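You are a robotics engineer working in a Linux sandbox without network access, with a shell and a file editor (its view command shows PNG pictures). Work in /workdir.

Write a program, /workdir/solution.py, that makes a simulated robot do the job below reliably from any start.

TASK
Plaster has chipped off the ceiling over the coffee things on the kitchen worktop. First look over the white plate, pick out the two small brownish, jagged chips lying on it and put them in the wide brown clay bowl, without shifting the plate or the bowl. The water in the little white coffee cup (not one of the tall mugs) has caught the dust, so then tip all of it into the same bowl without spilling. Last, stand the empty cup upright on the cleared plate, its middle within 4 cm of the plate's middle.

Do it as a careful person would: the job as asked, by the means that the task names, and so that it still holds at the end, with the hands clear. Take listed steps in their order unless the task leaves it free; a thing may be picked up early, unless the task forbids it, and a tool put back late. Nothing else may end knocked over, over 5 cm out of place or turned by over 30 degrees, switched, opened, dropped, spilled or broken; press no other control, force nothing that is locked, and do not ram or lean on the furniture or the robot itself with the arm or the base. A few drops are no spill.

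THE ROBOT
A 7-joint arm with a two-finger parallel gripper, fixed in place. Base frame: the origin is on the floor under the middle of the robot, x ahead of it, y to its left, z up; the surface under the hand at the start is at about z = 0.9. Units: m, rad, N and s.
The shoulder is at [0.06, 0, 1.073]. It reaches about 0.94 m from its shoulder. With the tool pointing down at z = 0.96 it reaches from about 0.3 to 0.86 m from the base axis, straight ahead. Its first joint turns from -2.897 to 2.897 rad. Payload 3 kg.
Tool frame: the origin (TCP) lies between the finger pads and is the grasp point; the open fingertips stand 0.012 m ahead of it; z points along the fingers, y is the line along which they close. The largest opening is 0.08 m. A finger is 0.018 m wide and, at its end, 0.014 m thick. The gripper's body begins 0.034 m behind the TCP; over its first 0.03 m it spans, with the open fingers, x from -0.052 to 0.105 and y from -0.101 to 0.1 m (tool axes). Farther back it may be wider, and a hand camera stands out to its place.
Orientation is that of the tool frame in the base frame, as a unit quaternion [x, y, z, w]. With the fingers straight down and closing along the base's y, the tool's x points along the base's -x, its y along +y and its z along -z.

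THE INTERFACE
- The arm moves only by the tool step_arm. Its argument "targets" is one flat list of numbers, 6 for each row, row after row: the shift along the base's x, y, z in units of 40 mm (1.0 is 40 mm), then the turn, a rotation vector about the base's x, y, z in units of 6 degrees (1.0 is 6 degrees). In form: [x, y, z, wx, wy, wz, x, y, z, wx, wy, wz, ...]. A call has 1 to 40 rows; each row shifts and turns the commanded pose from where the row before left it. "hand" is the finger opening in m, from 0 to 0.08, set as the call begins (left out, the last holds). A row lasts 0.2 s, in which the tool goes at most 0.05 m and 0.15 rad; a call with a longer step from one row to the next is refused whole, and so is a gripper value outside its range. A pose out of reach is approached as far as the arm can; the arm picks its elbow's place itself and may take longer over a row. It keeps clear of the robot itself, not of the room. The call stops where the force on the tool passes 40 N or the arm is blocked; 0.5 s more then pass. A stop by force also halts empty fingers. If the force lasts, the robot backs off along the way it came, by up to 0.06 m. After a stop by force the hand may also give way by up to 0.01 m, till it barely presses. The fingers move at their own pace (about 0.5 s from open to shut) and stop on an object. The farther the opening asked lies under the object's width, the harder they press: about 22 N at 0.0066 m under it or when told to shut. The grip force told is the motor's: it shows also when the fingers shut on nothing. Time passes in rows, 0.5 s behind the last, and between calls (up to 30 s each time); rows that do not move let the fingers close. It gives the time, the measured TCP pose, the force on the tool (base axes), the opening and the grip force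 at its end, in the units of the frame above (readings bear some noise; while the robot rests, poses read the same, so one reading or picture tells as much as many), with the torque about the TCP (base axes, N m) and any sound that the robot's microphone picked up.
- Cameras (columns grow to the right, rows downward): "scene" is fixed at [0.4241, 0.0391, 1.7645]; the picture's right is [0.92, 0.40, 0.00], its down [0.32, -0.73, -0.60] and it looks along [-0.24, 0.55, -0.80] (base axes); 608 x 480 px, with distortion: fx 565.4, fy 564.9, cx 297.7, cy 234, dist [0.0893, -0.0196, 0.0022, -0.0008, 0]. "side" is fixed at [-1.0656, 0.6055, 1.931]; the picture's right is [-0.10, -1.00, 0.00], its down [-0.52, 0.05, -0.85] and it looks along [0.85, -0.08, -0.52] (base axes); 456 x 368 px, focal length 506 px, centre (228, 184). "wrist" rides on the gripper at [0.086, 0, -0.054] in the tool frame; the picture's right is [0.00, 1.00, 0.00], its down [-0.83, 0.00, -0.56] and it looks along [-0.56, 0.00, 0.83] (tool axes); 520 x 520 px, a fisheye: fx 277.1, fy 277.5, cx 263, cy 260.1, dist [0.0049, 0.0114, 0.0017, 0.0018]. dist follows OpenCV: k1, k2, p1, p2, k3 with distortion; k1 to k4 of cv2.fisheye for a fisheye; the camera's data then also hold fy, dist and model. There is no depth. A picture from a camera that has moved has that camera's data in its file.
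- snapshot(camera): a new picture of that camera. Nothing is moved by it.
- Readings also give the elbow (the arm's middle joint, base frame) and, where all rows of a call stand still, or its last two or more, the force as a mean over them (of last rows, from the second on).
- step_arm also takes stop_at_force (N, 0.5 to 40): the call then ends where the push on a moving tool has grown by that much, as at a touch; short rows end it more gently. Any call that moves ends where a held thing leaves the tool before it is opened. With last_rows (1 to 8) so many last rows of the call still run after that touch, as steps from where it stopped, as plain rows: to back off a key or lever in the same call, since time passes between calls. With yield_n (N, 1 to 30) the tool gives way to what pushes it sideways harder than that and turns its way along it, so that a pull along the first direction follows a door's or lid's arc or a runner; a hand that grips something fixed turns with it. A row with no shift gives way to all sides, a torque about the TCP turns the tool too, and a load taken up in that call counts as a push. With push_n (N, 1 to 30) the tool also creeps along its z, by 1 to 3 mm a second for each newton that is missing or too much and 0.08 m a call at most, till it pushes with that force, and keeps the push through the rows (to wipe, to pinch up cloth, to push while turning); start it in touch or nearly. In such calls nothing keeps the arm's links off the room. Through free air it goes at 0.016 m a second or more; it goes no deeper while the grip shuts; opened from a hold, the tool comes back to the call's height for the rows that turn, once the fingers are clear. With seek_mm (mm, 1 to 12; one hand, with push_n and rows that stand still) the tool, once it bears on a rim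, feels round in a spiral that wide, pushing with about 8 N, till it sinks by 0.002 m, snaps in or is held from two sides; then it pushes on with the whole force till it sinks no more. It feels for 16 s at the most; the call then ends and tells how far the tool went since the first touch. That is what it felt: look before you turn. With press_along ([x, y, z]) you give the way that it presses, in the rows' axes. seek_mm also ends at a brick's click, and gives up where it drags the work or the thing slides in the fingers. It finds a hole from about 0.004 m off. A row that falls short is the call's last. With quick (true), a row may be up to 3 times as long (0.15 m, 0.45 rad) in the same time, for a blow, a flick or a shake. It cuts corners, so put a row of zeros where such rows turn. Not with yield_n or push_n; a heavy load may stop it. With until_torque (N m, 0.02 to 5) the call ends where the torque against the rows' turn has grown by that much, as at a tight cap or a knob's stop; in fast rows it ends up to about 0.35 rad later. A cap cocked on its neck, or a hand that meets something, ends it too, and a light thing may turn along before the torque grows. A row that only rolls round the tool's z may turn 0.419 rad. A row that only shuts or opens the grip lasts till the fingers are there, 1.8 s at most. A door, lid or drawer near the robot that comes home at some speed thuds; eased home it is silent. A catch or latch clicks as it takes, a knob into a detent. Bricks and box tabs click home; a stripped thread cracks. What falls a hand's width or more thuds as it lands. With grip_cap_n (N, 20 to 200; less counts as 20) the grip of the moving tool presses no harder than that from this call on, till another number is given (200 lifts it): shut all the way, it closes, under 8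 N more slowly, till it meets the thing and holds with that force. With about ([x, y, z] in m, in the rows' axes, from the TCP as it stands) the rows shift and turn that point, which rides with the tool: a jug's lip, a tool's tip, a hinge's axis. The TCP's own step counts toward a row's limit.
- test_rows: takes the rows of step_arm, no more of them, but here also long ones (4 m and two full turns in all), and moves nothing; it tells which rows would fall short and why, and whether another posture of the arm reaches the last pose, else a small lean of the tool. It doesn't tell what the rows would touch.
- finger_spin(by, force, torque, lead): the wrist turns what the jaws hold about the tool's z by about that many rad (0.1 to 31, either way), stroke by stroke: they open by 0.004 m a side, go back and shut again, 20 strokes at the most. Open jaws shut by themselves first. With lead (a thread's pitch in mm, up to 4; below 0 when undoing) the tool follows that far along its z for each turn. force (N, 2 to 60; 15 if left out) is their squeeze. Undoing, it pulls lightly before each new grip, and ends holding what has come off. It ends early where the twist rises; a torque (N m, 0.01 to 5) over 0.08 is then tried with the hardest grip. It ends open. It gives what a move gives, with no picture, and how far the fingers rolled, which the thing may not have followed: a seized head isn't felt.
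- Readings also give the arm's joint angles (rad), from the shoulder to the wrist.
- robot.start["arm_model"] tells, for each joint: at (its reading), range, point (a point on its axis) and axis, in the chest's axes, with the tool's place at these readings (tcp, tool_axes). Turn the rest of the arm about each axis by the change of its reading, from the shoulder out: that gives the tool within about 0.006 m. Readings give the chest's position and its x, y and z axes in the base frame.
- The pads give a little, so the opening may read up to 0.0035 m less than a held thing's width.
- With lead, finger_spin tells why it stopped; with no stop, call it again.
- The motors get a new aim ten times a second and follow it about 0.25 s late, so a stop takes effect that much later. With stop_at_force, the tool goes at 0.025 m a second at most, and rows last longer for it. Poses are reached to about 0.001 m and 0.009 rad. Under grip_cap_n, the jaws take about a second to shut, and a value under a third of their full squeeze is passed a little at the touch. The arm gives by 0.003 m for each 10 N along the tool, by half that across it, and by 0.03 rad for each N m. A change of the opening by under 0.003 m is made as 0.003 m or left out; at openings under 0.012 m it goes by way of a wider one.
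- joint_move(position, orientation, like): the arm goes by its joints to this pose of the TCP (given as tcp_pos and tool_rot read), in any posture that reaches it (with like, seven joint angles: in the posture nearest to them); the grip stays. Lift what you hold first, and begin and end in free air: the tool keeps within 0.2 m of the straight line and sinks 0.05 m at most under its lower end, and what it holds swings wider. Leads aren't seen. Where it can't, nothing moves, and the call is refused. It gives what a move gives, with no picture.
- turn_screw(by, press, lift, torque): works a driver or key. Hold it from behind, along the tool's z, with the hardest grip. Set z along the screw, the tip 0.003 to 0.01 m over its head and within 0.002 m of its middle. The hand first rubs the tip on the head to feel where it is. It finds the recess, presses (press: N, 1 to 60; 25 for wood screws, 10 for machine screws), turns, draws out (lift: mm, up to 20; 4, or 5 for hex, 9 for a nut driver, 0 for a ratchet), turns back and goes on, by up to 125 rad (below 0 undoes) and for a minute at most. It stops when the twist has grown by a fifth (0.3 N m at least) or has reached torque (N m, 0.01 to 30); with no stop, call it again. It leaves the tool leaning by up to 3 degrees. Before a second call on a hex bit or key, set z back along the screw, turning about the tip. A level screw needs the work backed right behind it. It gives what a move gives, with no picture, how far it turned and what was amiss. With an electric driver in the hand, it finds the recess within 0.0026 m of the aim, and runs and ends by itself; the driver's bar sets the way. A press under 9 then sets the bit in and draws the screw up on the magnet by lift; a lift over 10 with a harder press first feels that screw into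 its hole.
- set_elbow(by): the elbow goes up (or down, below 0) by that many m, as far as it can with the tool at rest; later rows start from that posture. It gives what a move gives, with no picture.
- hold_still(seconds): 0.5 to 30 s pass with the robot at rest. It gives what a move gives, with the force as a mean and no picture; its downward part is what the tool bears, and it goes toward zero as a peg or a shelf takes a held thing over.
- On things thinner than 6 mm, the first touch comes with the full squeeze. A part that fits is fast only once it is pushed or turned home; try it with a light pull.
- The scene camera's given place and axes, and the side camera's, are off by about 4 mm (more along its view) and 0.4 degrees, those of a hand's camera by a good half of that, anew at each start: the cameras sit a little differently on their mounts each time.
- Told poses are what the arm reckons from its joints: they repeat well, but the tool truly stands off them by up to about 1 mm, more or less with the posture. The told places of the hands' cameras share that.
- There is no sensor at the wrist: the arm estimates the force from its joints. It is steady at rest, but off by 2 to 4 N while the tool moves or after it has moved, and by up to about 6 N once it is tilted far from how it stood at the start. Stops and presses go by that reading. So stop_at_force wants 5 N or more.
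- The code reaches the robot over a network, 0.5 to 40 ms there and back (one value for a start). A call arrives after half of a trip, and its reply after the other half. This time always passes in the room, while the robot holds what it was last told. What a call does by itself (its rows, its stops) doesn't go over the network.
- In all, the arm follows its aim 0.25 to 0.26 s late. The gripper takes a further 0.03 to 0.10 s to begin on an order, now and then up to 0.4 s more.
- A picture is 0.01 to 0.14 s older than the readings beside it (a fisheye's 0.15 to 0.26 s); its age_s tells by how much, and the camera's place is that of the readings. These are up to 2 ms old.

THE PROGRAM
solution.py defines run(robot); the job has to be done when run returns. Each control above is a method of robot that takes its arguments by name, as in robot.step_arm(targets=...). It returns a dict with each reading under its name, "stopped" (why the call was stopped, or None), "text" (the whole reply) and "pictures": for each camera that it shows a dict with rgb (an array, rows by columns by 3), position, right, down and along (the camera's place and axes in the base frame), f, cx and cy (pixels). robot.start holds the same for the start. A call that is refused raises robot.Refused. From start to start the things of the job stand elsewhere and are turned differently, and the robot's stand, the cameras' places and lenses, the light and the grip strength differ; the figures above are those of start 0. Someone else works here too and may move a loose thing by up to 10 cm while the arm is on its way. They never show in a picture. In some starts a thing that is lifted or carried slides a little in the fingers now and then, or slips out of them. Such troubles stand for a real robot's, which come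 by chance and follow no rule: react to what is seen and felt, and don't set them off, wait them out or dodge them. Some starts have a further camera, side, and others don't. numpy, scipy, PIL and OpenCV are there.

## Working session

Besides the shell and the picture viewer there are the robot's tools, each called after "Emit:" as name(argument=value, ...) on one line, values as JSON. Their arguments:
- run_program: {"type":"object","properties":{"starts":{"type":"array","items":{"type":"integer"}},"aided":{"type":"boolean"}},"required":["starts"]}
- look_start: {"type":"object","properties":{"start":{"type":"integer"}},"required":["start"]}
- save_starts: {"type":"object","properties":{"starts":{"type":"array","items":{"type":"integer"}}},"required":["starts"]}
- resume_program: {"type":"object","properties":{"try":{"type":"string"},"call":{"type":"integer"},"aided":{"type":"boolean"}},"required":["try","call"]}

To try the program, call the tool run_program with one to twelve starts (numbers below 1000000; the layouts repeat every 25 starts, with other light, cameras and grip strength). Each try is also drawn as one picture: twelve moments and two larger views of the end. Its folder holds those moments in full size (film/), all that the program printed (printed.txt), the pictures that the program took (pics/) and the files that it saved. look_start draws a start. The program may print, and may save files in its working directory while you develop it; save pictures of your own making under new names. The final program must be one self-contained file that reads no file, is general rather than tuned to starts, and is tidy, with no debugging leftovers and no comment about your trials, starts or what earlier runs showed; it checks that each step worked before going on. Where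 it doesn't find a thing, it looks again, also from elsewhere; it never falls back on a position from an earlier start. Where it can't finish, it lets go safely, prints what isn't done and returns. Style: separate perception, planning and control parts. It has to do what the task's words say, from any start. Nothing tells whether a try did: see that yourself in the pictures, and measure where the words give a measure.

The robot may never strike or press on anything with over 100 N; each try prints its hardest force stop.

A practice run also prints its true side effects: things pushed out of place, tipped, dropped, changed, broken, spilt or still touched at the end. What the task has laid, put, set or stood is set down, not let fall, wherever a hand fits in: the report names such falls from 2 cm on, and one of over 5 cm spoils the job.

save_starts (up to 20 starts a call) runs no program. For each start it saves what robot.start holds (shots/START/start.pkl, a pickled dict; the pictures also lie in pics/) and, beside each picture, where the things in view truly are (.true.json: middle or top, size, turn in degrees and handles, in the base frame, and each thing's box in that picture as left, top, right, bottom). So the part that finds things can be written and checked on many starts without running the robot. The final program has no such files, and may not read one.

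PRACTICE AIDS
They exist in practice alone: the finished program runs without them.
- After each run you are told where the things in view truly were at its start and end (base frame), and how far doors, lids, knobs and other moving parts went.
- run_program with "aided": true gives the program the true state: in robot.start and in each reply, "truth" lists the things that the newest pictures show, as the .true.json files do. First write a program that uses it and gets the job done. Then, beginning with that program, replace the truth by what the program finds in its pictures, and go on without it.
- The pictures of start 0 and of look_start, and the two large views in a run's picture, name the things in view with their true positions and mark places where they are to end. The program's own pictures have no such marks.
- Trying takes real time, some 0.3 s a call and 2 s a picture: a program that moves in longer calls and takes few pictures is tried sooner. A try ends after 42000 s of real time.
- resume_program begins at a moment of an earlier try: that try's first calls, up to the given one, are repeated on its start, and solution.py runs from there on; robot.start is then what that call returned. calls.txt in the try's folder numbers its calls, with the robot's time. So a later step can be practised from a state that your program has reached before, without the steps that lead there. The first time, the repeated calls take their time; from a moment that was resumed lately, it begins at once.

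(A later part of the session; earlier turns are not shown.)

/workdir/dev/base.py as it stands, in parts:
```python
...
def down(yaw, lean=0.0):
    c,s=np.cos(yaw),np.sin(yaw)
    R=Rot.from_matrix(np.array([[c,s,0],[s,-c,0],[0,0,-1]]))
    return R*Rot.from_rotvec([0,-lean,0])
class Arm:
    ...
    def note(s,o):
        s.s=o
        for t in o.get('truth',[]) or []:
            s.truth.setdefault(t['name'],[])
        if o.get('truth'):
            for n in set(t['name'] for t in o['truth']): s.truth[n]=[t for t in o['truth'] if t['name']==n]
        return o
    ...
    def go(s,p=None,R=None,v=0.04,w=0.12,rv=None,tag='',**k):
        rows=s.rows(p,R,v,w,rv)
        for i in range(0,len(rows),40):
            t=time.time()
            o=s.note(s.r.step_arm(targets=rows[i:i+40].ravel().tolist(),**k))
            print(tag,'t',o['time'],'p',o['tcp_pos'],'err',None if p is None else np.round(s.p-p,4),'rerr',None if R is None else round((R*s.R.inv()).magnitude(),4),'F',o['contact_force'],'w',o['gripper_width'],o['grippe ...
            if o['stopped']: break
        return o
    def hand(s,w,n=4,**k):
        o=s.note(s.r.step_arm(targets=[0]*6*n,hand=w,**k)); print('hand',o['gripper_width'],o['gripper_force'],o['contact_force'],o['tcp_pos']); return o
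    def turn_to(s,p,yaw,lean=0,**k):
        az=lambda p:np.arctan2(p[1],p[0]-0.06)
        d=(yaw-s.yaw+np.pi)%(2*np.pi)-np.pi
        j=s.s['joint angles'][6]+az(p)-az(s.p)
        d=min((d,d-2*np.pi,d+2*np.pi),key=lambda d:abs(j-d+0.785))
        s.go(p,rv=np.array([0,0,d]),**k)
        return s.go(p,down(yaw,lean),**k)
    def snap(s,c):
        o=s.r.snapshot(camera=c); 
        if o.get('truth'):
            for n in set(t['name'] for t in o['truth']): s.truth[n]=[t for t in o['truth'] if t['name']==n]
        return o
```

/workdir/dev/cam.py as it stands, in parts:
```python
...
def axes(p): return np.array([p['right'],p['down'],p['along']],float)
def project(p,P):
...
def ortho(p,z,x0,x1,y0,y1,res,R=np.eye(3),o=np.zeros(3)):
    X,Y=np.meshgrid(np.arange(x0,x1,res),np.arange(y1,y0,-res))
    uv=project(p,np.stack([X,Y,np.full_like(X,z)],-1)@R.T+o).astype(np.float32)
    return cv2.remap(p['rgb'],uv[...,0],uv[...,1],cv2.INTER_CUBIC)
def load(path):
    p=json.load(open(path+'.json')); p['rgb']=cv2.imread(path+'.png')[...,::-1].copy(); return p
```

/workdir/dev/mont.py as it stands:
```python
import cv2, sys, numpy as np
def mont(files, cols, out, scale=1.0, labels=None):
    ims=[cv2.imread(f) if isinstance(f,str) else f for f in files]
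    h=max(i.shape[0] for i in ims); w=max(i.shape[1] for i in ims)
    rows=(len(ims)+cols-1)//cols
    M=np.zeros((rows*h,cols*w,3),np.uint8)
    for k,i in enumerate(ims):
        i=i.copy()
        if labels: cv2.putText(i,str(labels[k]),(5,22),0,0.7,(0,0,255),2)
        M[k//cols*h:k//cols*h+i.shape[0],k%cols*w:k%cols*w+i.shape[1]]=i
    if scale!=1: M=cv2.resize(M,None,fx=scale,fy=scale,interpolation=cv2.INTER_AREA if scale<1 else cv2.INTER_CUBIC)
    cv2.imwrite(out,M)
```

```bash
cd /workdir; sed -e 's/rerr [^ ]* //' -e 's/stop None.*//' -e 's/: the force.*//' runs/004_start0/printed.txt | cut -c1-200 | head -52
```

```text
 t 2.8 p [0.2114, 0.5309, 0.9504] err [0.0014 0.0009 0.0004] F [-0.1, 0.0, 0.5] w 0.0 17.7 q [1.164, 0.169, 0.129, 2.187, -0.03, 0.787, 1.314] 
 t 3.5 p [0.2092, 0.5299, 0.9502] err [-0.0008 -0.0001  0.0002] F [1.1, -1.1, -0.3] w 0.0 17.4 q [1.168, 0.166, 0.131, 2.196, -0.031, 0.782, 1.319] 
 t 6.0 p [0.2104, 0.529, 0.9305] err [ 0.0004 -0.001   0.0005] F [0.2, -1.4, 0.5] w 0.0 18.0 q [2.229, 0.34, -0.953, 2.192, 0.4, 0.787, 2.066] 
PROBE 0.000 t 9.0 p [0.2099, 0.5295, 0.92] err [-0.0001 -0.0005  0.01  ] F [0.2, -1.5, 1.8] w 0.0 17.2 q [2.208, 0.363, -0.925, 2.194, 0.421, 0.77, 2.051] stop stopped in row 12
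  rest [0.21, 0.5296, 0.92] [0.4, -1.4, 1.5]
 t 10.8 p [0.2101, 0.5295, 0.9299] err [ 0.0001 -0.0005 -0.0001] F [0.3, -0.2, -1.3] w 0.0 16.9 q [2.222, 0.34, -0.942, 2.192, 0.393, 0.785, 2.068] 
 t 11.6 p [0.2303, 0.4953, 0.9297] err [ 0.0003 -0.0001 -0.0003] F [-0.4, -0.5, -0.1] w 0.0 17.6 q [2.241, 0.251, -1.004, 2.292, 0.319, 0.74, 2.059] 
PROBE 0.040 t 14.8 p [0.2302, 0.496, 0.9201] err [0.0002 0.0006 0.0101] F [0.3, -2.1, 1.2] w 0.0 16.9 q [2.217, 0.278, -0.976, 2.292, 0.351, 0.723, 2.039] stop stopped in row 13
  rest [0.2302, 0.496, 0.92] [0.5, -1.8, 0.7]
 t 16.6 p [0.2303, 0.4948, 0.9293] err [ 0.0003 -0.0006 -0.0007] F [0.4, -0.9, -0.7] w 0.0 17.3 q [2.238, 0.248, -0.998, 2.293, 0.314, 0.738, 2.063] 
 t 17.3 p [0.2341, 0.4885, 0.9311] err [0.0001 0.0001 0.0011] F [0.6, -0.3, 0.2] w 0.0 17.5 q [2.25, 0.223, -1.019, 2.316, 0.281, 0.721, 2.077] 
PROBE 0.048 t 20.4 p [0.2338, 0.4884, 0.921] err [-0.0002 -0.      0.011 ] F [0.2, -0.6, 2.7] w 0.0 17.3 q [2.225, 0.251, -0.99, 2.318, 0.318, 0.705, 2.053] stop stopped in row 13
  rest [0.2338, 0.4885, 0.921] [0.5, -0.6, 2.1]
 t 22.1 p [0.2336, 0.4886, 0.9297] err [-0.0004  0.0002 -0.0003] F [1.4, -1.7, -1.4] w 0.0 17.7 q [2.243, 0.225, -1.011, 2.316, 0.283, 0.719, 2.077] 
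 t 22.9 p [0.2383, 0.4823, 0.9307] err [0.0003 0.0008 0.0007] F [-0.3, -0.1, -0.3] w 0.0 16.9 q [2.241, 0.208, -1.021, 2.328, 0.272, 0.723, 2.079] 
PROBE 0.056 t 25.3 p [0.2384, 0.4816, 0.923] err [0.0004 0.0001 0.013 ] F [1.3, -0.1, 1.5] w 0.0 17.7 q [2.222, 0.229, -1.002, 2.33, 0.298, 0.71, 2.058] stop stopped in row 9
  rest [0.2383, 0.4816, 0.923] [1.1, 0.0, 1.1]
 t 27.0 p [0.2371, 0.4815, 0.9294] err [-0.0009 -0.     -0.0006] F [0.5, -1.0, 0.0] w 0.0 17.1 q [2.239, 0.206, -1.018, 2.332, 0.269, 0.719, 2.082] 
 t 27.8 p [0.2378, 0.4812, 0.9503] err [ 0.0007 -0.0003  0.0003] F [0.5, -0.7, -1.0] w 0.0 17.5 q [2.433, 0.199, -1.222, 2.32, 0.272, 0.773, 2.075] 
 t 30.5 p [0.1793, 0.5092, 0.9503] err [-0.0007  0.0002  0.0003] F [1.4, -1.3, -0.2] w 0.0239 0.1 q [2.29, 0.162, -0.953, 2.288, 0.185, 0.77, 0.941] 
 t 31.3 p [0.1794, 0.5092, 0.9502] err [-0.0006  0.0002  0.0002] F [2.0, -1.9, 0.0] w 0.0239 0.0 q [2.29, 0.162, -0.953, 2.288, 0.185, 0.77, 0.944] 
 t 32.2 p [0.1813, 0.5081, 0.9283] err [ 0.0013 -0.0009  0.0003] F [0.5, -1.4, 0.3] w 0.0239 0.1 q [2.25, 0.216, -0.913, 2.304, 0.265, 0.717, 0.892] 
TOUCH t 34.7 p [0.1801, 0.5089, 0.9208] err [ 0.0001 -0.0001  0.0108] F [0.4, -0.9, 1.8] w 0.0239 0.1 q [2.236, 0.237, -0.894, 2.304, 0.288, 0.703, 0.876] stop stopped in row 9
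hand 0.0143 21.5 [0.6, -0.6, 1.9] [0.1801, 0.5089, 0.921]
 t 38.0 p [0.1806, 0.5078, 1.0196] err [ 0.0006 -0.0012 -0.0004] F [0.2, -0.8, -0.2] w 0.006 21.7 q [2.285, -0.031, -0.942, 2.231, -0.03, 0.927, 1.103] 
 t 40.1 p [0.4801, 0.5333, 1.0193] err [-0.0009  0.0013 -0.0007] F [-0.2, -1.2, 0.0] w 0.006 21.6 q [1.58, 0.609, -0.86, 1.569, 0.494, 1.19, 0.36] 
 t 41.1 p [0.4814, 0.5314, 0.94] err [ 0.0004 -0.0006  0.    ] F [0.8, -1.0, 1.2] w 0.006 22.4 q [1.56, 0.709, -0.815, 1.634, 0.571, 1.061, 0.314] 
BOWL t 43.6 p [0.4809, 0.5313, 0.9272] err [-0.0001 -0.0007  0.0122] F [0.8, -0.3, 1.1] w 0.006 22.0 q [1.555, 0.716, -0.799, 1.653, 0.583, 1.023, 0.307] stop stopped in row 10
 t 44.4 p [0.4807, 0.5313, 0.9286] err [-0.0002  0.     -0.0006] F [0.5, -1.7, 0.0] w 0.006 21.9 q [1.555, 0.712, -0.799, 1.653, 0.583, 1.025, 0.305] 
hand 0.03 0.1 [1.3, -2.1, 0.1] [0.4807, 0.5314, 0.9287]
 t 47.3 p [0.4812, 0.5322, 1.0201] err [0.0002 0.0002 0.0001] F [0.7, -1.0, 0.6] w 0.03 0.0 q [1.588, 0.611, -0.873, 1.573, 0.496, 1.187, 0.347] 
[[0.481, 0.527, 0.908], [0.24, 0.55, 0.91]]
 t 48.2 p [0.4811, 0.5326, 0.9506] err [-0.0001  0.0004  0.0006] F [0.7, -0.5, 0.7] w 0.03 0.0 q [1.552, 0.679, -0.801, 1.637, 0.548, 1.058, 0.318] 
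 t 50.0 p [0.2435, 0.548, 0.9509] err [ 0.0005 -0.001   0.0009] F [4.3, -0.9, 4.1] w 0.0238 0.1 q [2.121, 0.368, -0.909, 2.086, 0.382, 0.85, 0.733] 
 t 50.7 p [0.2433, 0.5485, 0.9504] err [ 0.0003 -0.0005  0.0004] F [3.2, -1.7, 4.6] w 0.0237 0.0 q [2.103, 0.375, -0.897, 2.072, 0.394, 0.874, 0.717] 
 t 51.5 p [0.2415, 0.5503, 0.9328] err [-0.0015  0.0013  0.0048] F [-0.7, -3.5, 16.3] w 0.0237 0.0 q [2.101, 0.419, -0.888, 2.077, 0.442, 0.84, 0.691] 
TOUCH t 52.9 p [0.2421, 0.5506, 0.9361] err [-0.0009  0.0016  0.0261] F [1.5, -1.5, 9.0] w 0.0237 0.1 q [2.1, 0.41, -0.888, 2.077, 0.436, 0.843, 0.695] stop stopped in row 4
hand 0.0 17.9 [3.8, -1.5, 10.1] [0.2418, 0.5508, 0.9364]
 t 56.0 p [0.2426, 0.5487, 1.0159] err [-0.0004 -0.0003 -0.0041] F [2.1, -1.1, -1.2] w 0.0 17.6 q [2.171, 0.253, -0.97, 2.021, 0.248, 0.993, 0.808] 
 t 57.8 p [0.4812, 0.5319, 1.0194] err [ 0.0002 -0.0001 -0.0006] F [-0.7, -0.8, -0.1] w 0.0 17.2 q [1.59, 0.616, -0.874, 1.569, 0.492, 1.192, 0.365] 
 t 58.7 p [0.4808, 0.5313, 0.9402] err [-0.0002 -0.0007  0.0002] F [0.7, -1.4, 0.7] w 0.0 17.6 q [1.571, 0.703, -0.822, 1.648, 0.583, 1.044, 0.302] 
BOWL t 61.9 p [0.4805, 0.5333, 0.9155] err [-0.0005  0.0013  0.0005] F [0.2, -0.9, 0.5] w 0.0 17.9 q [1.553, 0.74, -0.796, 1.649, 0.595, 1.011, 0.3] 
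 t 62.6 p [0.4805, 0.5333, 0.918] err [0.     0.     0.0005] F [0.6, -1.2, -0.6] w 0.0 17.0 q [1.555, 0.737, -0.798, 1.648, 0.593, 1.014, 0.302] 
hand 0.03 0.1 [1.2, -0.6, -1.4] [0.4806, 0.5333, 0.918]
 t 65.4 p [0.4813, 0.5314, 1.0194] err [ 0.0003 -0.0006 -0.0006] F [-0.2, 0.2, 0.7] w 0.03 0.0 q [1.593, 0.62, -0.883, 1.566, 0.499, 1.199, 0.354] 
[[0.313, 0.56, 0.908]]
 t 71.7 p [0.2082, 0.5315, 1.0509] err [-0.0018  0.0015  0.0009] F [1.9, 0.3, 0.0] w 0.0799 0.0 q [1.682, 0.031, -0.387, 2.087, 0.019, 1.019, -2.449] 
 t 72.6 p [0.2105, 0.53, 1.0503] err [0.0005 0.     0.0003] F [0.3, -0.2, 0.4] w 0.0799 0.0 q [1.681, 0.033, -0.389, 2.086, 0.012, 1.026, -2.447] 
 t 73.8 p [0.2034, 0.6374, 1.0409] err [0.0003 0.0009 0.0009] F [0.0, -1.3, -0.1] w 0.0799 0.1 q [1.724, 0.375, -0.435, 1.677, 0.171, 1.131, -2.489] 
 t 74.9 p [0.2525, 0.6691, 1.0192] err [-0.0004 -0.001  -0.0008] F [0.7, -0.9, -0.3] w 0.0799 0.1 q [1.525, 0.635, -0.374, 1.299, 0.319, 1.398, -2.613] 
 t 75.9 p [0.2525, 0.6705, 0.976] err [-0.0004  0.0004  0.001 ] F [-0.5, 0.1, 1.6] w 0.0799 0.1 q [1.543, 0.672, -0.387, 1.358, 0.354, 1.307, -2.641] 
 t 78.4 p [0.253, 0.67, 0.9402] err [ 0.0001 -0.0001  0.0012] F [0.2, -1.1, 2.4] w 0.0799 0.7 q [1.527, 0.71, -0.361, 1.384, 0.363, 1.251, -2.651] stop stopped in row 8
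```

View /workdir/runs/004_start0/film.png

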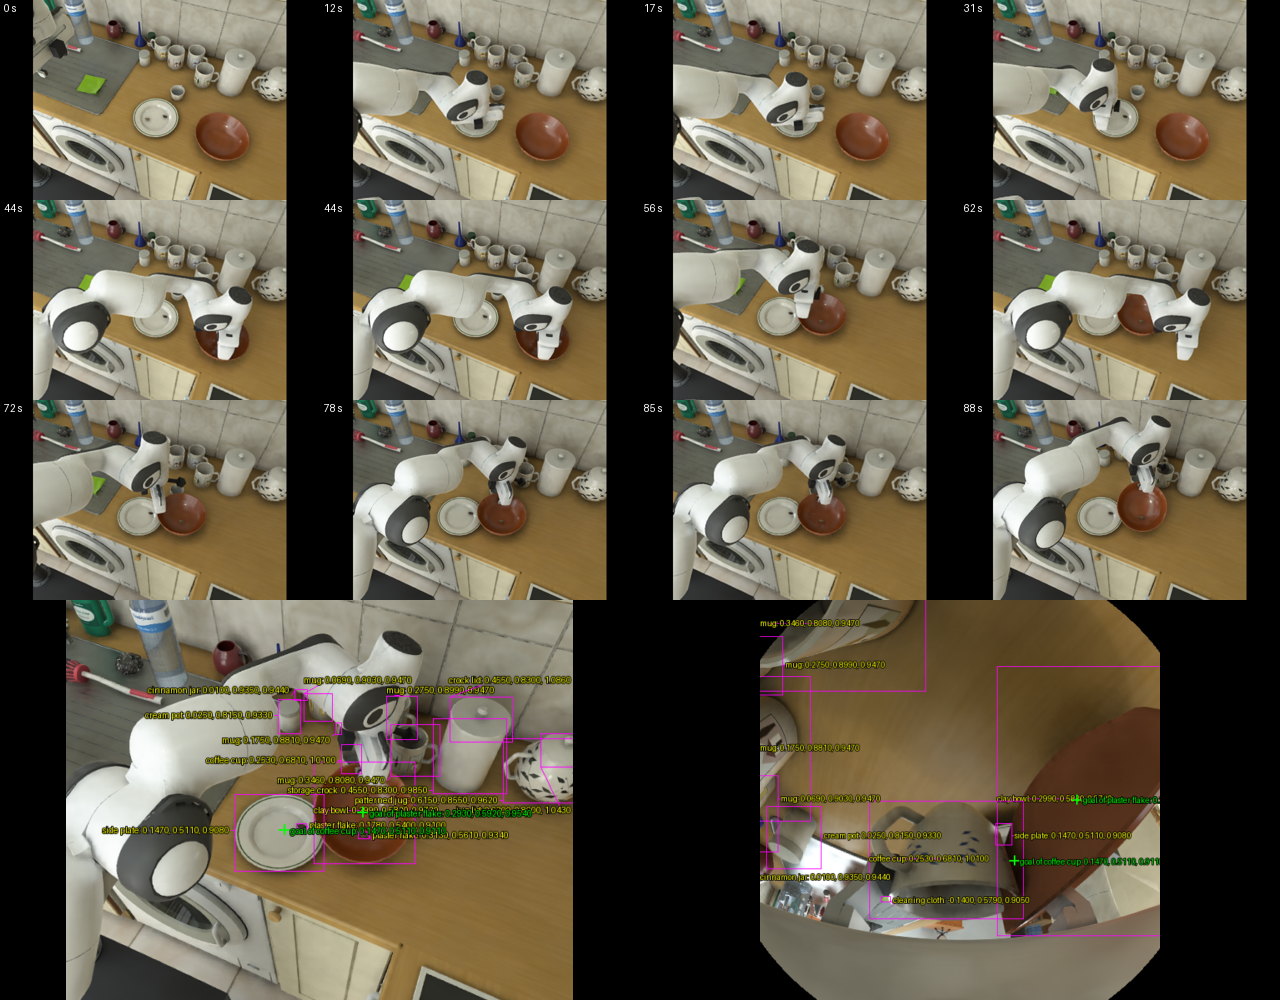

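```bash
cd /workdir; sed -i "s/'stop',o\['stopped'\],list(o.get('pictures',{})),round(time.time()-t,1))/str(o['stopped'])[:40])/" dev/base.py
cat > dev/e3.py <<'E'
def path(a,poses,**k):
    p,R=a.p,a.R; rows=[]
    for q,S in poses:
        rows.append(np.r_[(q-p)/0.04,(S*R.inv()).as_rotvec()/np.radians(6)]); p,R=q,S
    rows=np.array(rows)
    for i in range(0,len(rows),40):
        o=a.note(a.r.step_arm(targets=rows[i:i+40].ravel().tolist(),**k))
    print('path t',o['time'],np.round(a.p-p,4),round((R*a.R.inv()).magnitude(),3),o['contact_force'],o['gripper_width'],o['joint angles'],o['elbow'],o['stopped'])
def run(robot):
    a=Arm(robot); T=a.truth
    pl=np.array(T['side plate'][0]['centre']); bo=np.array(T['clay bowl'][0]['centre']); cup=T['coffee cup'][0]
    h=np.radians(cup['yaw']); c=np.array(cup['centre'])-0.011*np.array([np.cos(h),np.sin(h),0])
    yaw=h; lean=np.radians(12)
    a.turn_to([pl[0],pl[1],1.07],yaw,hand=0.08);a.snap('wrist')
    a.go([c[0]-0.07*np.cos(yaw),c[1]-0.07*np.sin(yaw),1.04],down(yaw));a.snap('wrist')
    a.go([c[0],c[1],1.02],down(yaw,lean));a.snap('wrist')
    a.go([c[0],c[1],0.975],down(yaw,lean));a.snap('wrist')
    a.go([c[0],c[1],0.939],down(yaw,lean),v=0.005,stop_at_force=6);a.snap('wrist');a.snap('scene')
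    a.hand(0.0,n=6);a.snap('wrist')
    a.go([c[0],c[1],1.04],v=0.01);a.snap('wrist')
    print(a.truth['coffee cup'])
    rad=np.arctan2(bo[1],bo[0]-0.06); pd=rad+np.radians(120); d=np.array([np.cos(pd),np.sin(pd),0]); axis=np.cross([0,0,1],d)
    lip0=0.0295*d+[0,0,0.013]; L=np.r_[bo[:2],1.0]-0.01*d
    a.turn_to(L-lip0+[0,0,0.05],pd+np.pi,lean,v=0.015,w=0.08);a.snap('wrist');a.snap('scene')
    print(a.truth['coffee cup'])
    R0=down(pd+np.pi,lean)
    def pose(th):
        Q=Rot.from_rotvec(axis*np.radians(th)); return L-Q.apply(lip0)+[0,0,0.04*max(0,1-th/30)],Q*R0
    prev=0
    for th in (30,45,60,70,80,90,100,110):
        path(a,[pose(t) for t in np.arange(prev+2,th+1,2.)]); prev=th
        a.snap('scene');a.snap('side');a.snap('wrist'); print(th,a.truth['coffee cup'])
    a.note(robot.hold_still(seconds=2))
    path(a,[pose(t) for t in np.arange(105,-1,-5.)])
    a.go([pl[0],pl[1],1.03],R0);a.snap('wrist')
    a.go([pl[0],pl[1],0.957],R0)
    a.go([pl[0],pl[1],0.935],R0,v=0.001,stop_at_force=5);print(a.truth['coffee cup'])
    a.hand(0.08); a.go([pl[0],pl[1],1.03],R0,v=0.02);a.snap('wrist')
    a.go(np.r_[pl[:2],1.04]+0.08*d,down(pd+np.pi));a.snap('wrist')
    a.go(np.r_[bo[:2],1.06]+0.06*d,down(pd+np.pi));a.snap('wrist')
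E
cat dev/base.py dev/e3.py > solution.py
```

```text
(no output)
```

Emit:
run_program(starts=[16], aided=true)

```text
start 16: the program crashed; ended at 26 s after 25 calls; force stops 0; side effects: cup is still touched; picture: runs/005_start16/film.png
truly, at the start (base frame, m): plaster flake middle [0.179, 0.561, 0.91], turned 0.0 degrees; clay bowl middle [0.454, 0.657, 0.931], turned 167.0 degrees; plaster flake middle [0.24, 0.6, 0.91], turned 1.0 degrees; coffee cup middle [0.048, 0.573, 0.926], turned 17.0 degrees; side plate middle [0.21, 0.58, 0.908], turned 0.0 degrees
truly, at the end (base frame, m): plaster flake middle [0.179, 0.561, 0.91], turned 0.0 degrees; clay bowl middle [0.454, 0.657, 0.931], turned 167.0 degrees; plaster flake middle [0.24, 0.6, 0.91], turned 1.0 degrees; coffee cup middle [0.471, 0.648, 1.023], turned -1.0 degrees; side plate middle [0.21, 0.58, 0.908], turned 0.0 degrees; crock lid middle [0.455, 0.88, 1.086], turned 0.0 degrees; storage crock middle [0.455, 0.88, 0.985], turned 0.0 degrees; mug middle [0.346, 0.858, 0.947], turned 10.0 degrees; jug lid middle [0.63, 0.91, 1.043], turned 0.0 degrees; patterned jug middle [0.615, 0.905, 0.962], turned -160.0 degrees; mug middle [0.275, 0.949, 0.947], turned -20.0 degrees; oven timer dial middle [0.456, 0.33, 0.785], turned to -0.0 degrees (shut 0.0, open 270.0); mug middle [0.175, 0.931, 0.947], turned 80.0 degrees
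truly, parts that move: programme dial turns from 0 (shut) to 300 (open) degrees: 0 at the start, 0 to 0 on the way, 0 at the end; spin speed dial turns from 0 (shut) to 120 (open) degrees: 60 at the start, 60 to 60 on the way, 60 at the end; soap drawer slides from 0 (shut) to 160 (open) mm: 0 at the start, 0 to 0 on the way, 0 at the end; oven timer dial turns from 0 (shut) to 270 (open) degrees: -0 at the start, -0 to -0 on the way, -0 at the end
 0.468, 2.082, -0.031, 1.002, -1.682] None
 t 9.9 p [0.0364, 0.5703, 1.02] err [-0.0011  0.0005  0.    ] rerr 0.0053 F [0.4, 1.1, 0.8] w 0.08 0.1 q [1.264, 0.164, 0.305, 1.997, 0.175, 1.063, -1.967] None
 t 10.9 p [0.0383, 0.5686, 0.9752] err [ 0.0008 -0.0012  0.0002] rerr 0.0079 F [1.6, 1.1, 1.4] w 0.08 0.0 q [1.258, 0.213, 0.312, 2.059, 0.169, 0.942, -1.97] None
 t 13.0 p [0.0377, 0.5702, 0.9394] err [0.0002 0.0004 0.0004] rerr 0.003 F [0.6, 0.5, 2.7] w 0.08 0.1 q [1.26, 0.276, 0.314, 2.075, 0.148, 0.873, -1.972] None
hand 0.0574 28.8 [0.7, 0.1, 2.5] [0.0376, 0.5702, 0.9392]
 t 17.7 p [0.0375, 0.57, 1.0409] err [0.     0.0002 0.0009] rerr None F [1.2, -0.8, -1.1] w 0.0574 29.2 q [1.227, 0.14, 0.34, 1.976, 0.171, 1.105, -1.955] None
[{'name': 'coffee cup', 'centre': [0.048, 0.573, 1.028], 'size': [0.081, 0.059, 0.052], 'yaw': 16.0, 'tilt': 0, 'foot_top_z': [1.001, 1.054]}]
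 t 24.0 p [0.4567, 0.6492, 1.0372] err [-0.0368 -0.0071  0.0002] rerr None F [-0.6, 0.1, 2.2] w 0.0574 29.3 q [0.949, 1.072, 0.087, 0.461, 0.096, 1.728, -2.149] None
 t 24.9 p [0.4585, 0.6483, 1.0368] err [-0.035  -0.008  -0.0002] rerr 0.0288 F [-0.4, -1.1, 0.9] w 0.0574 28.8 q [0.948, 1.089, 0.089, 0.429, 0.096, 1.742, -2.15] None
[{'name': 'coffee cup', 'centre': [0.469, 0.648, 1.024], 'size': [0.081, 0.059, 0.052], 'yaw': 0.0, 'tilt': 0, 'foot_top_z': [0.997, 1.05]}]
path t 25.6 [-0.0351 -0.0083  0.0322] 0.523 [-0.1, -0.1, 0.5] 0.0574 [0.944, 1.089, 0.091, 0.433, 0.094, 1.735, -2.143] [0.241, 0.2619, 1.1471] None
30 [{'name': 'coffee cup', 'centre': [0.471, 0.648, 1.023], 'size': [0.081, 0.059, 0.052], 'yaw': -1.0, 'tilt': 0, 'foot_top_z': [0.997, 1.049]}]
Traceback (most recent call last):
  File "solution.py", line 80, in run
    path(a,[pose(t) for t in np.arange(prev+2,th+1,2.)]); prev=th
    ~~~~^^^^^^^^^^^^^^^^^^^^^^^^^^^^^^^^^^^^^^^^^^^^^^^^
  File "solution.py", line 56, in path
    o=a.note(a.r.step_arm(targets=rows[i:i+40].ravel().tolist(),**k))
             ~~~~~~~~~~~~^^^^^^^^^^^^^^^^^^^^^^^^^^^^^^^^^^^^^^^^^^^
Refused: row 1 steps farther than a row can; nothing moved
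```

```bash
cd /workdir; sed -i 's/np.radians(120)/np.radians(265)/; s/L=np.r_\[bo\[:2\],1.0\]-0.01\*d/L=np.r_[bo[:2],1.0]-0.01*d-0.03*np.array([np.cos(rad),np.sin(rad),0])/' dev/e3.py
python3 - <<'E'
s=open('/workdir/dev/e3.py').read()
s=s.replace("    a.turn_to(L-lip0","    a.turn_to([pl[0],pl[1],1.04],pd+np.pi,lean,v=0.015,w=0.08)\n    a.turn_to(L-lip0")
s=s.replace("    prev=0\n","    prev=0\n    print(robot.test_rows(targets=list(np.r_[(pose(110)[0]-a.p)/0.04,axis*110/6]))['text'])\n")
open('/workdir/dev/e3.py','w').write(s)
E
cat dev/base.py dev/e3.py > solution.py
```

```text
(no output)
```

Emit:
run_program(starts=[16], aided=true)

```text
start 16: the program ran to its end; ended at 69 s after 69 calls; force stops 0; side effects: none; picture: runs/006_start16/film.png
truly, at the start (base frame, m): plaster flake middle [0.179, 0.561, 0.91], turned 0.0 degrees; clay bowl middle [0.454, 0.657, 0.931], turned 167.0 degrees; plaster flake middle [0.24, 0.6, 0.91], turned 1.0 degrees; coffee cup middle [0.048, 0.573, 0.926], turned 17.0 degrees; side plate middle [0.21, 0.58, 0.908], turned 0.0 degrees
truly, at the end (base frame, m): plaster flake middle [0.179, 0.561, 0.91], turned 0.0 degrees; clay bowl middle [0.454, 0.657, 0.931], turned 167.0 degrees; plaster flake middle [0.24, 0.6, 0.91], turned 1.0 degrees; coffee cup middle [0.202, 0.586, 0.934], turned 144.0 degrees; side plate middle [0.21, 0.58, 0.908], turned 0.0 degrees; crock lid middle [0.455, 0.88, 1.086], turned 0.0 degrees; storage crock middle [0.455, 0.88, 0.985], turned 0.0 degrees; mug middle [0.346, 0.858, 0.947], turned 10.0 degrees; jug lid middle [0.63, 0.91, 1.043], turned 0.0 degrees; patterned jug middle [0.615, 0.905, 0.962], turned -160.0 degrees; oven timer dial middle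 [0.456, 0.33, 0.785], turned to -0.0 degrees (shut 0.0, open 270.0); mug middle [0.275, 0.949, 0.947], turned -20.0 degrees
truly, parts that move: programme dial turns from 0 (shut) to 300 (open) degrees: 0 at the start, 0 to 0 on the way, 0 at the end; spin speed dial turns from 0 (shut) to 120 (open) degrees: 60 at the start, 60 to 60 on the way, 60 at the end; soap drawer slides from 0 (shut) to 160 (open) mm: 0 at the start, 0 to 0 on the way, 0 at the end; oven timer dial turns from 0 (shut) to 270 (open) degrees: -0 at the start, -0 to -0 on the way, -0 at the end
 1.1, 0.5] 0.0573 [0.599, 0.799, 0.335, 1.274, 0.96, 1.389, 1.145] [0.277, 0.1809, 1.2368] None
80 [{'name': 'coffee cup', 'centre': [0.405, 0.656, 1.035], 'size': [0.081, 0.059, 0.052], 'yaw': 144.0, 'tilt': 80, 'foot_top_z': [0.991, 1.079]}]
path t 46.1 [ 0.0003 -0.0001  0.0001] 0.005 [0.3, 0.5, 0.5] 0.0573 [0.536, 0.86, 0.391, 1.257, 1.058, 1.459, 1.103] [0.2931, 0.175, 1.2211] None
90 [{'name': 'coffee cup', 'centre': [0.41, 0.652, 1.041], 'size': [0.081, 0.059, 0.052], 'yaw': 76.0, 'tilt': 90, 'foot_top_z': [1.0, 1.081]}]
path t 47.7 [ 0.0008  0.     -0.0005] 0.008 [-0.3, 1.8, 1.7] 0.0573 [0.487, 0.942, 0.445, 1.218, 1.141, 1.541, 1.063] [0.308, 0.1711, 1.1992] None
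100 [{'name': 'coffee cup', 'centre': [0.417, 0.648, 1.044], 'size': [0.081, 0.059, 0.052], 'yaw': -37.0, 'tilt': 100, 'foot_top_z': [0.999, 1.088]}]
path t 49.2 [-0.0011 -0.0001  0.0003] 0.006 [-0.4, 1.5, 2.4] 0.0573 [0.442, 1.011, 0.501, 1.21, 1.227, 1.604, 1.038] [0.3199, 0.1671, 1.1791] None
110 [{'name': 'coffee cup', 'centre': [0.421, 0.643, 1.047], 'size': [0.081, 0.059, 0.052], 'yaw': -35.0, 'tilt': 110, 'foot_top_z': [1.0, 1.094]}]
path t 56.7 [ 0.0008 -0.0008  0.0003] 0.004 [0.9, 0.2, -0.5] 0.0573 [1.216, 0.709, -0.126, 1.145, -0.131, 1.332, 1.777] [0.1629, 0.2481, 1.2599] None
 t 58.5 p [0.209, 0.5802, 1.0299] err [-0.001   0.0002 -0.0001] rerr 0.0022 F [1.3, 0.4, 0.7] w 0.0573 28.9 q [1.508, 0.241, -0.147, 1.854, -0.173, 1.141, 2.068] None
 t 59.5 p [0.2108, 0.5803, 0.957] err [0.0008 0.0003 0.    ] rerr 0.0066 F [0.0, -0.6, 0.5] w 0.0573 28.7 q [1.581, 0.333, -0.234, 1.929, -0.14, 0.977, 2.073] None
 t 62.8 p [0.2108, 0.5801, 0.9462] err [0.0008 0.0001 0.0112] rerr 0.0022 F [0.8, 0.0, 2.9] w 0.0573 29.3 q [1.576, 0.347, -0.229, 1.937, -0.141, 0.955, 2.068] stopped in row 14: the force on the tool
[{'name': 'coffee cup', 'centre': [0.202, 0.586, 0.934], 'size': [0.081, 0.059, 0.052], 'yaw': 144.0, 'tilt': 0, 'foot_top_z': [0.908, 0.961]}]
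hand 0.08 0.0 [0.9, 0.1, 2.5] [0.2108, 0.5801, 0.9461]
 t 65.8 p [0.2098, 0.58, 1.0303] err [-0.0002  0.      0.0003] rerr 0.0022 F [1.1, -0.2, -1.1] w 0.08 0.1 q [1.573, 0.243, -0.218, 1.855, -0.154, 1.14, 2.054] None
 t 66.9 p [0.2747, 0.5333, 1.0402] err [-0.0001  0.0003  0.0002] rerr 0.0046 F [-0.2, -0.1, 0.1] w 0.08 0.1 q [1.431, 0.112, -0.253, 2.014, 0.04, 1.019, 1.787] None
 t 69.0 p [0.5031, 0.6216, 1.0589] err [ 0.0005 -0.0002 -0.0011] rerr 0.0082 F [0.3, -0.6, 1.1] w 0.08 0.0 q [1.105, 0.822, -0.298, 0.888, 0.216, 1.461, 1.508] None
```

```bash
cd /workdir; grep -n -i -E "would|reach|^[0-9]+ \[" runs/006_start16/printed.txt | cut -c1-150 | head -3; ls runs/006_start16/pics/*.png | xargs -n1 basename | tr '\n' ' '; python3 - <<'E'
import sys,glob; sys.path.insert(0,'dev')
from mont import mont
from cam import *
d='runs/006_start16/pics/'
sc=sorted(glob.glob(d+'*_scene.png'))[3:]; wr=sorted(glob.glob(d+'*_wrist.png'))
ims=[]
for f in sc:
    p=load(f[:-4]); u,v=project(p,[0.44,0.63,0.99]).astype(int)
    ims.append(cv2.resize(p['rgb'][max(0,v-75):v+75,u-75:u+75,::-1],(390,390),interpolation=cv2.INTER_CUBIC))
sel=[wr[i] for i in (2,4,5,8,9,11,13,16,17,18,19,20) if i<len(wr)]
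ims+= [cv2.resize(cv2.imread(f),(390,390),interpolation=cv2.INTER_AREA) for f in sel]
mont(ims,5,'v/a.png',labels=[f[-13:-4] for f in sc+sel])
E
```

```text
16:every row is in reach
18:30 [{'name': 'coffee cup', 'centre': [0.392, 0.665, 0.999], 'size': [0.081, 0.059, 0.052], 'yaw': 144.0, 'tilt': 30, 'foot_top_z': [0.956, 1.042]}]
20:45 [{'name': 'coffee cup', 'centre': [0.393, 0.664, 1.009], 'size': [0.081, 0.059, 0.052], 'yaw': 144.0, 'tilt': 44, 'foot_top_z': [0.962, 1.056]}]
000_scene.png 000_side.png 000_wrist.png 004_wrist.png 006_wrist.png 008_wrist.png 010_wrist.png 013_wrist.png 014_scene.png 016_wrist.png 018_wrist.png 026_wrist.png 027_scene.png 030_scene.png 031_side.png 032_wrist.png 034_scene.png 035_side.png 036_wrist.png 038_scene.png 039_side.png 040_wrist.png 042_scene.png 043_side.png 044_wrist.png 046_scene.png 047_side.png 048_wrist.png 050_scene.png 051_side.png 052_wrist.png 054_scene.png 055_side.png 056_wrist.png 058_scene.png 059_side.png 060_wrist.png 065_wrist.png 071_wrist.png 073_wrist.png 076_wrist.png 
```

View /workdir/v/a.png

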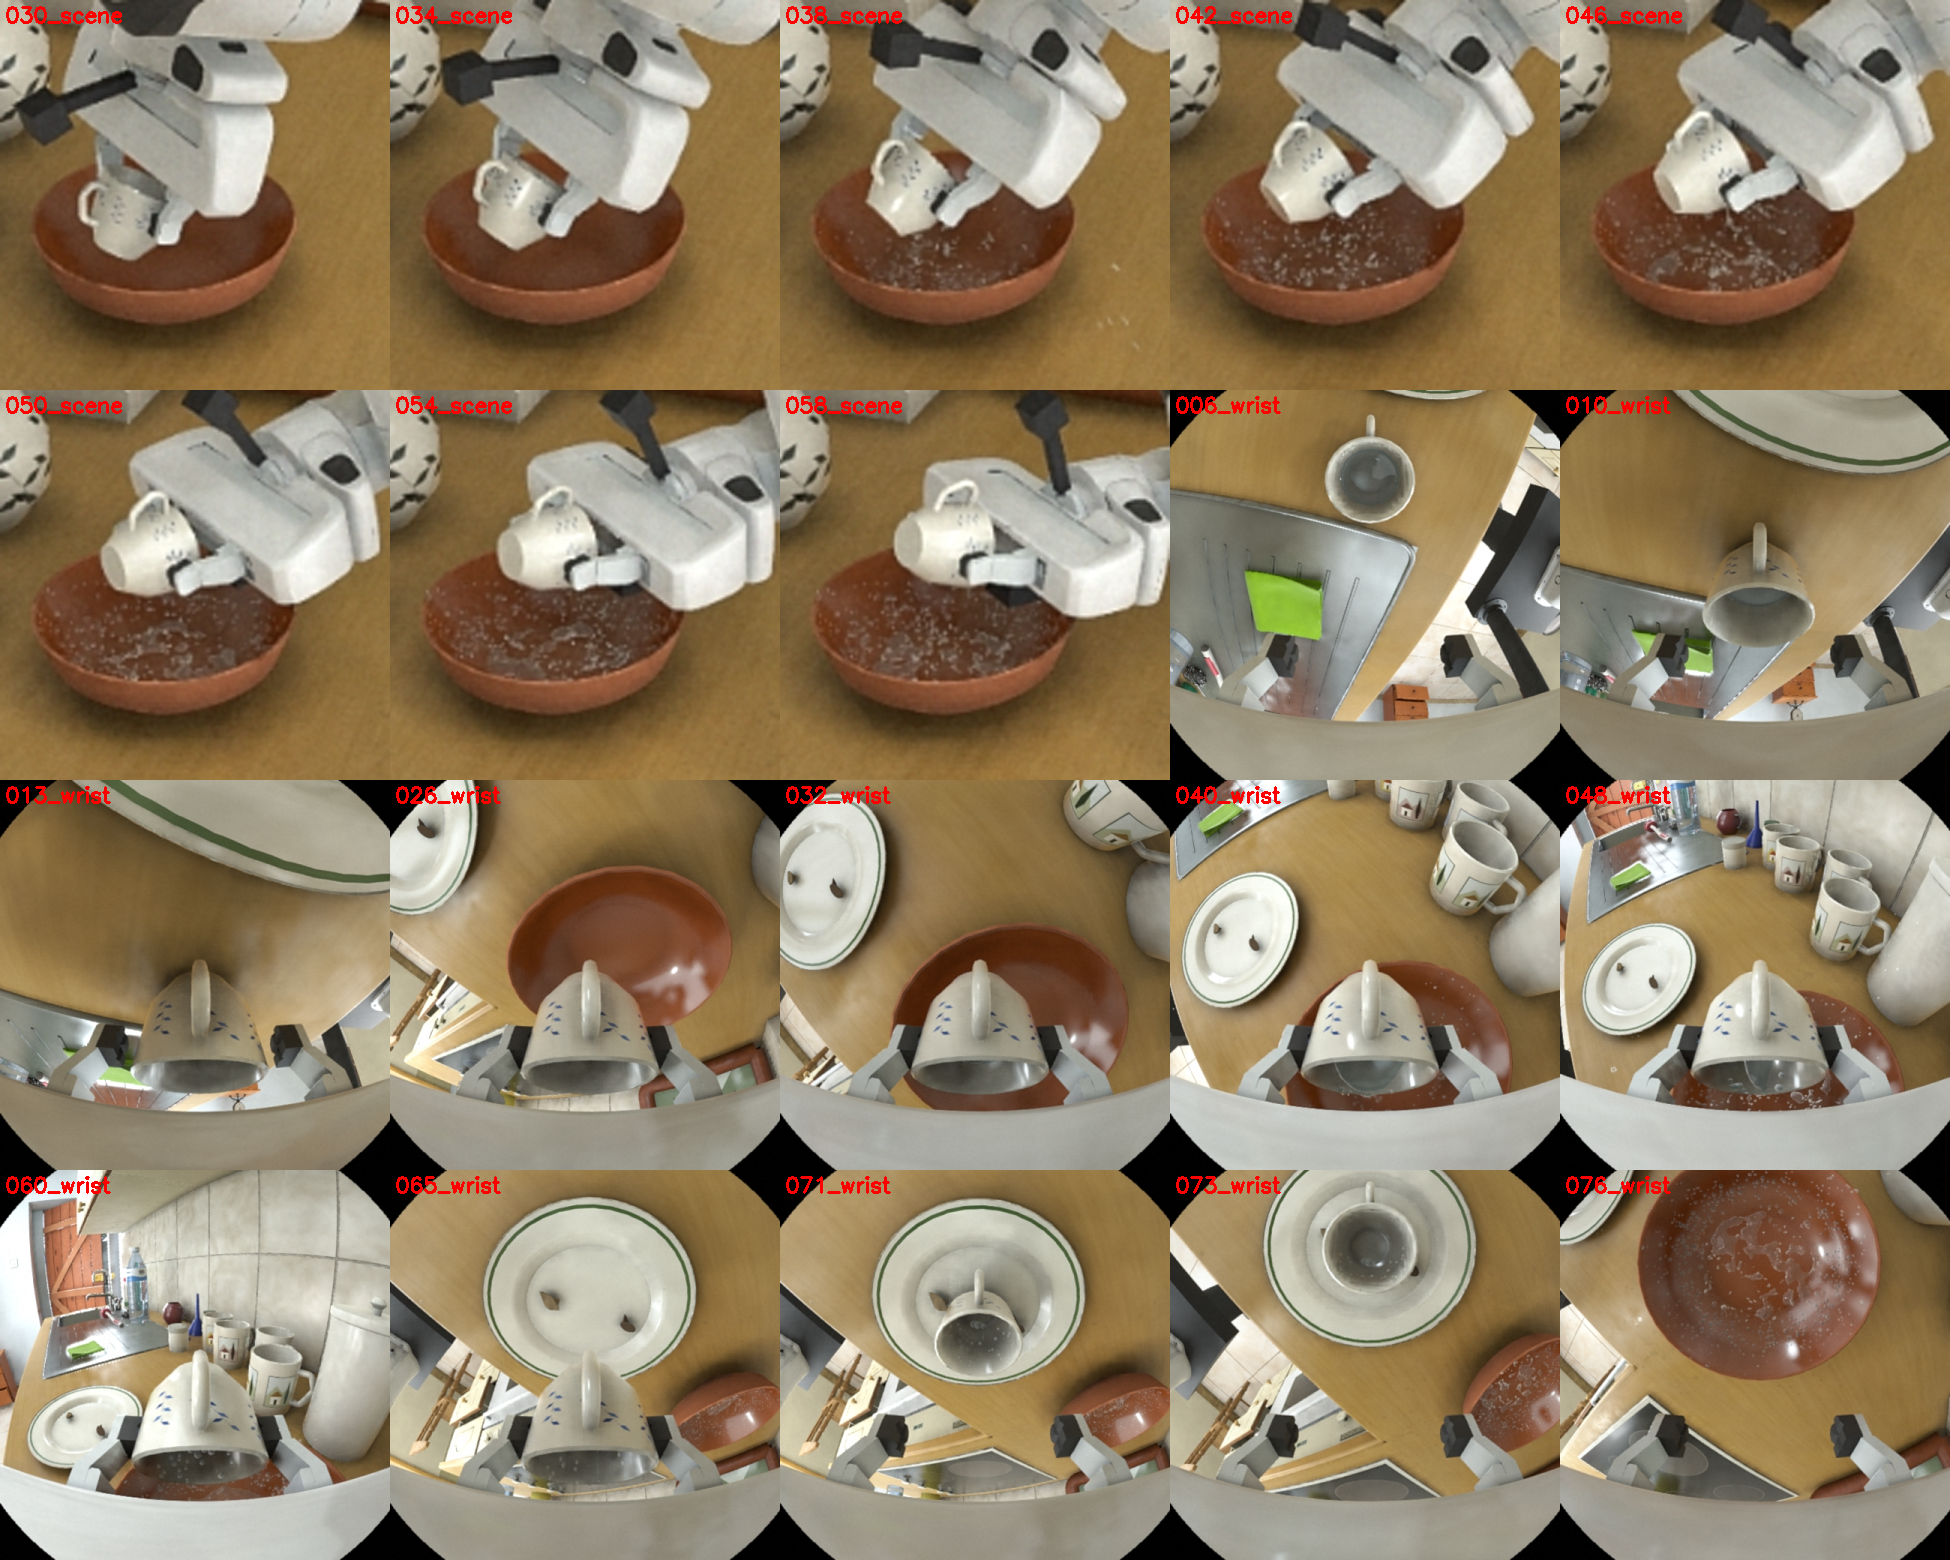

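```bash
cd /workdir; python3 - <<'E'
import sys,glob,re; sys.path.insert(0,'dev')
from mont import mont
from cam import *
from scipy.spatial.transform import Rotation as Rot
d='runs/006_start16/pics/'
ims=[]
for n,z,c in (('006',0.952,(0.0375,0.57)),('073',0.96,(0.211,0.58)),('076',0.91,(0.454,0.657))):
    p=load(d+n+'_wrist'); h=0.06 if n!='076' else 0.13
    ims.append(ortho(p,z,c[0]-h,c[0]+h,c[1]-h,c[1]+h,h/300)[:600,:600,::-1])
def box(im,p,T,R,lo,hi,k,off,col):
    P=np.array([[x,y,z] for x in (lo[0],hi[0]) for y in (lo[1],hi[1]) for z in (lo[2],hi[2])])
    uv=((project(p,P@R.T+T)-off+0.5)*k).astype(int)
    for i in range(8):
        for b in (1,2,4):
            if not i&b: cv2.line(im,tuple(uv[i]),tuple(uv[i|b]),col,1)
for n,w in (('042','044'),('050','052'),('058','060')):
    p=load(d+n+'_scene'); q=load(d+w+'_wrist')
    A=axes(q).T; B=np.array([[0,1,0],[-0.827,0,-0.562],[-0.562,0,0.827]]).T; R=A@B.T; T=np.array(q['position'])-R@[0.086,0,-0.054]
    u,v=project(p,T+R@[0,0,-0.08]).astype(int); off=np.array([u-100,max(0,v-100)])
    im=cv2.resize(p['rgb'][off[1]:off[1]+200,off[0]:off[0]+200,::-1],(600,600),interpolation=cv2.INTER_CUBIC)
    box(im,p,T,R,(-0.032,-0.102,-0.1),(0.032,0.102,-0.034),3,off,(0,0,255))
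    box(im,p,T,R,(0.07,-0.015,-0.075),(0.105,0.015,-0.04),3,off,(0,255,0))
    box(im,p,T,R,(-0.052,-0.015,-0.064),(-0.03,0.015,-0.034),3,off,(0,255,255))
    box(im,p,T,R,(-0.05,-0.05,-0.29),(0.05,0.05,-0.1),3,off,(255,0,0))
    ims.append(im)
mont(ims,3,'v/a.png')
E
```

```text
(no output)
```

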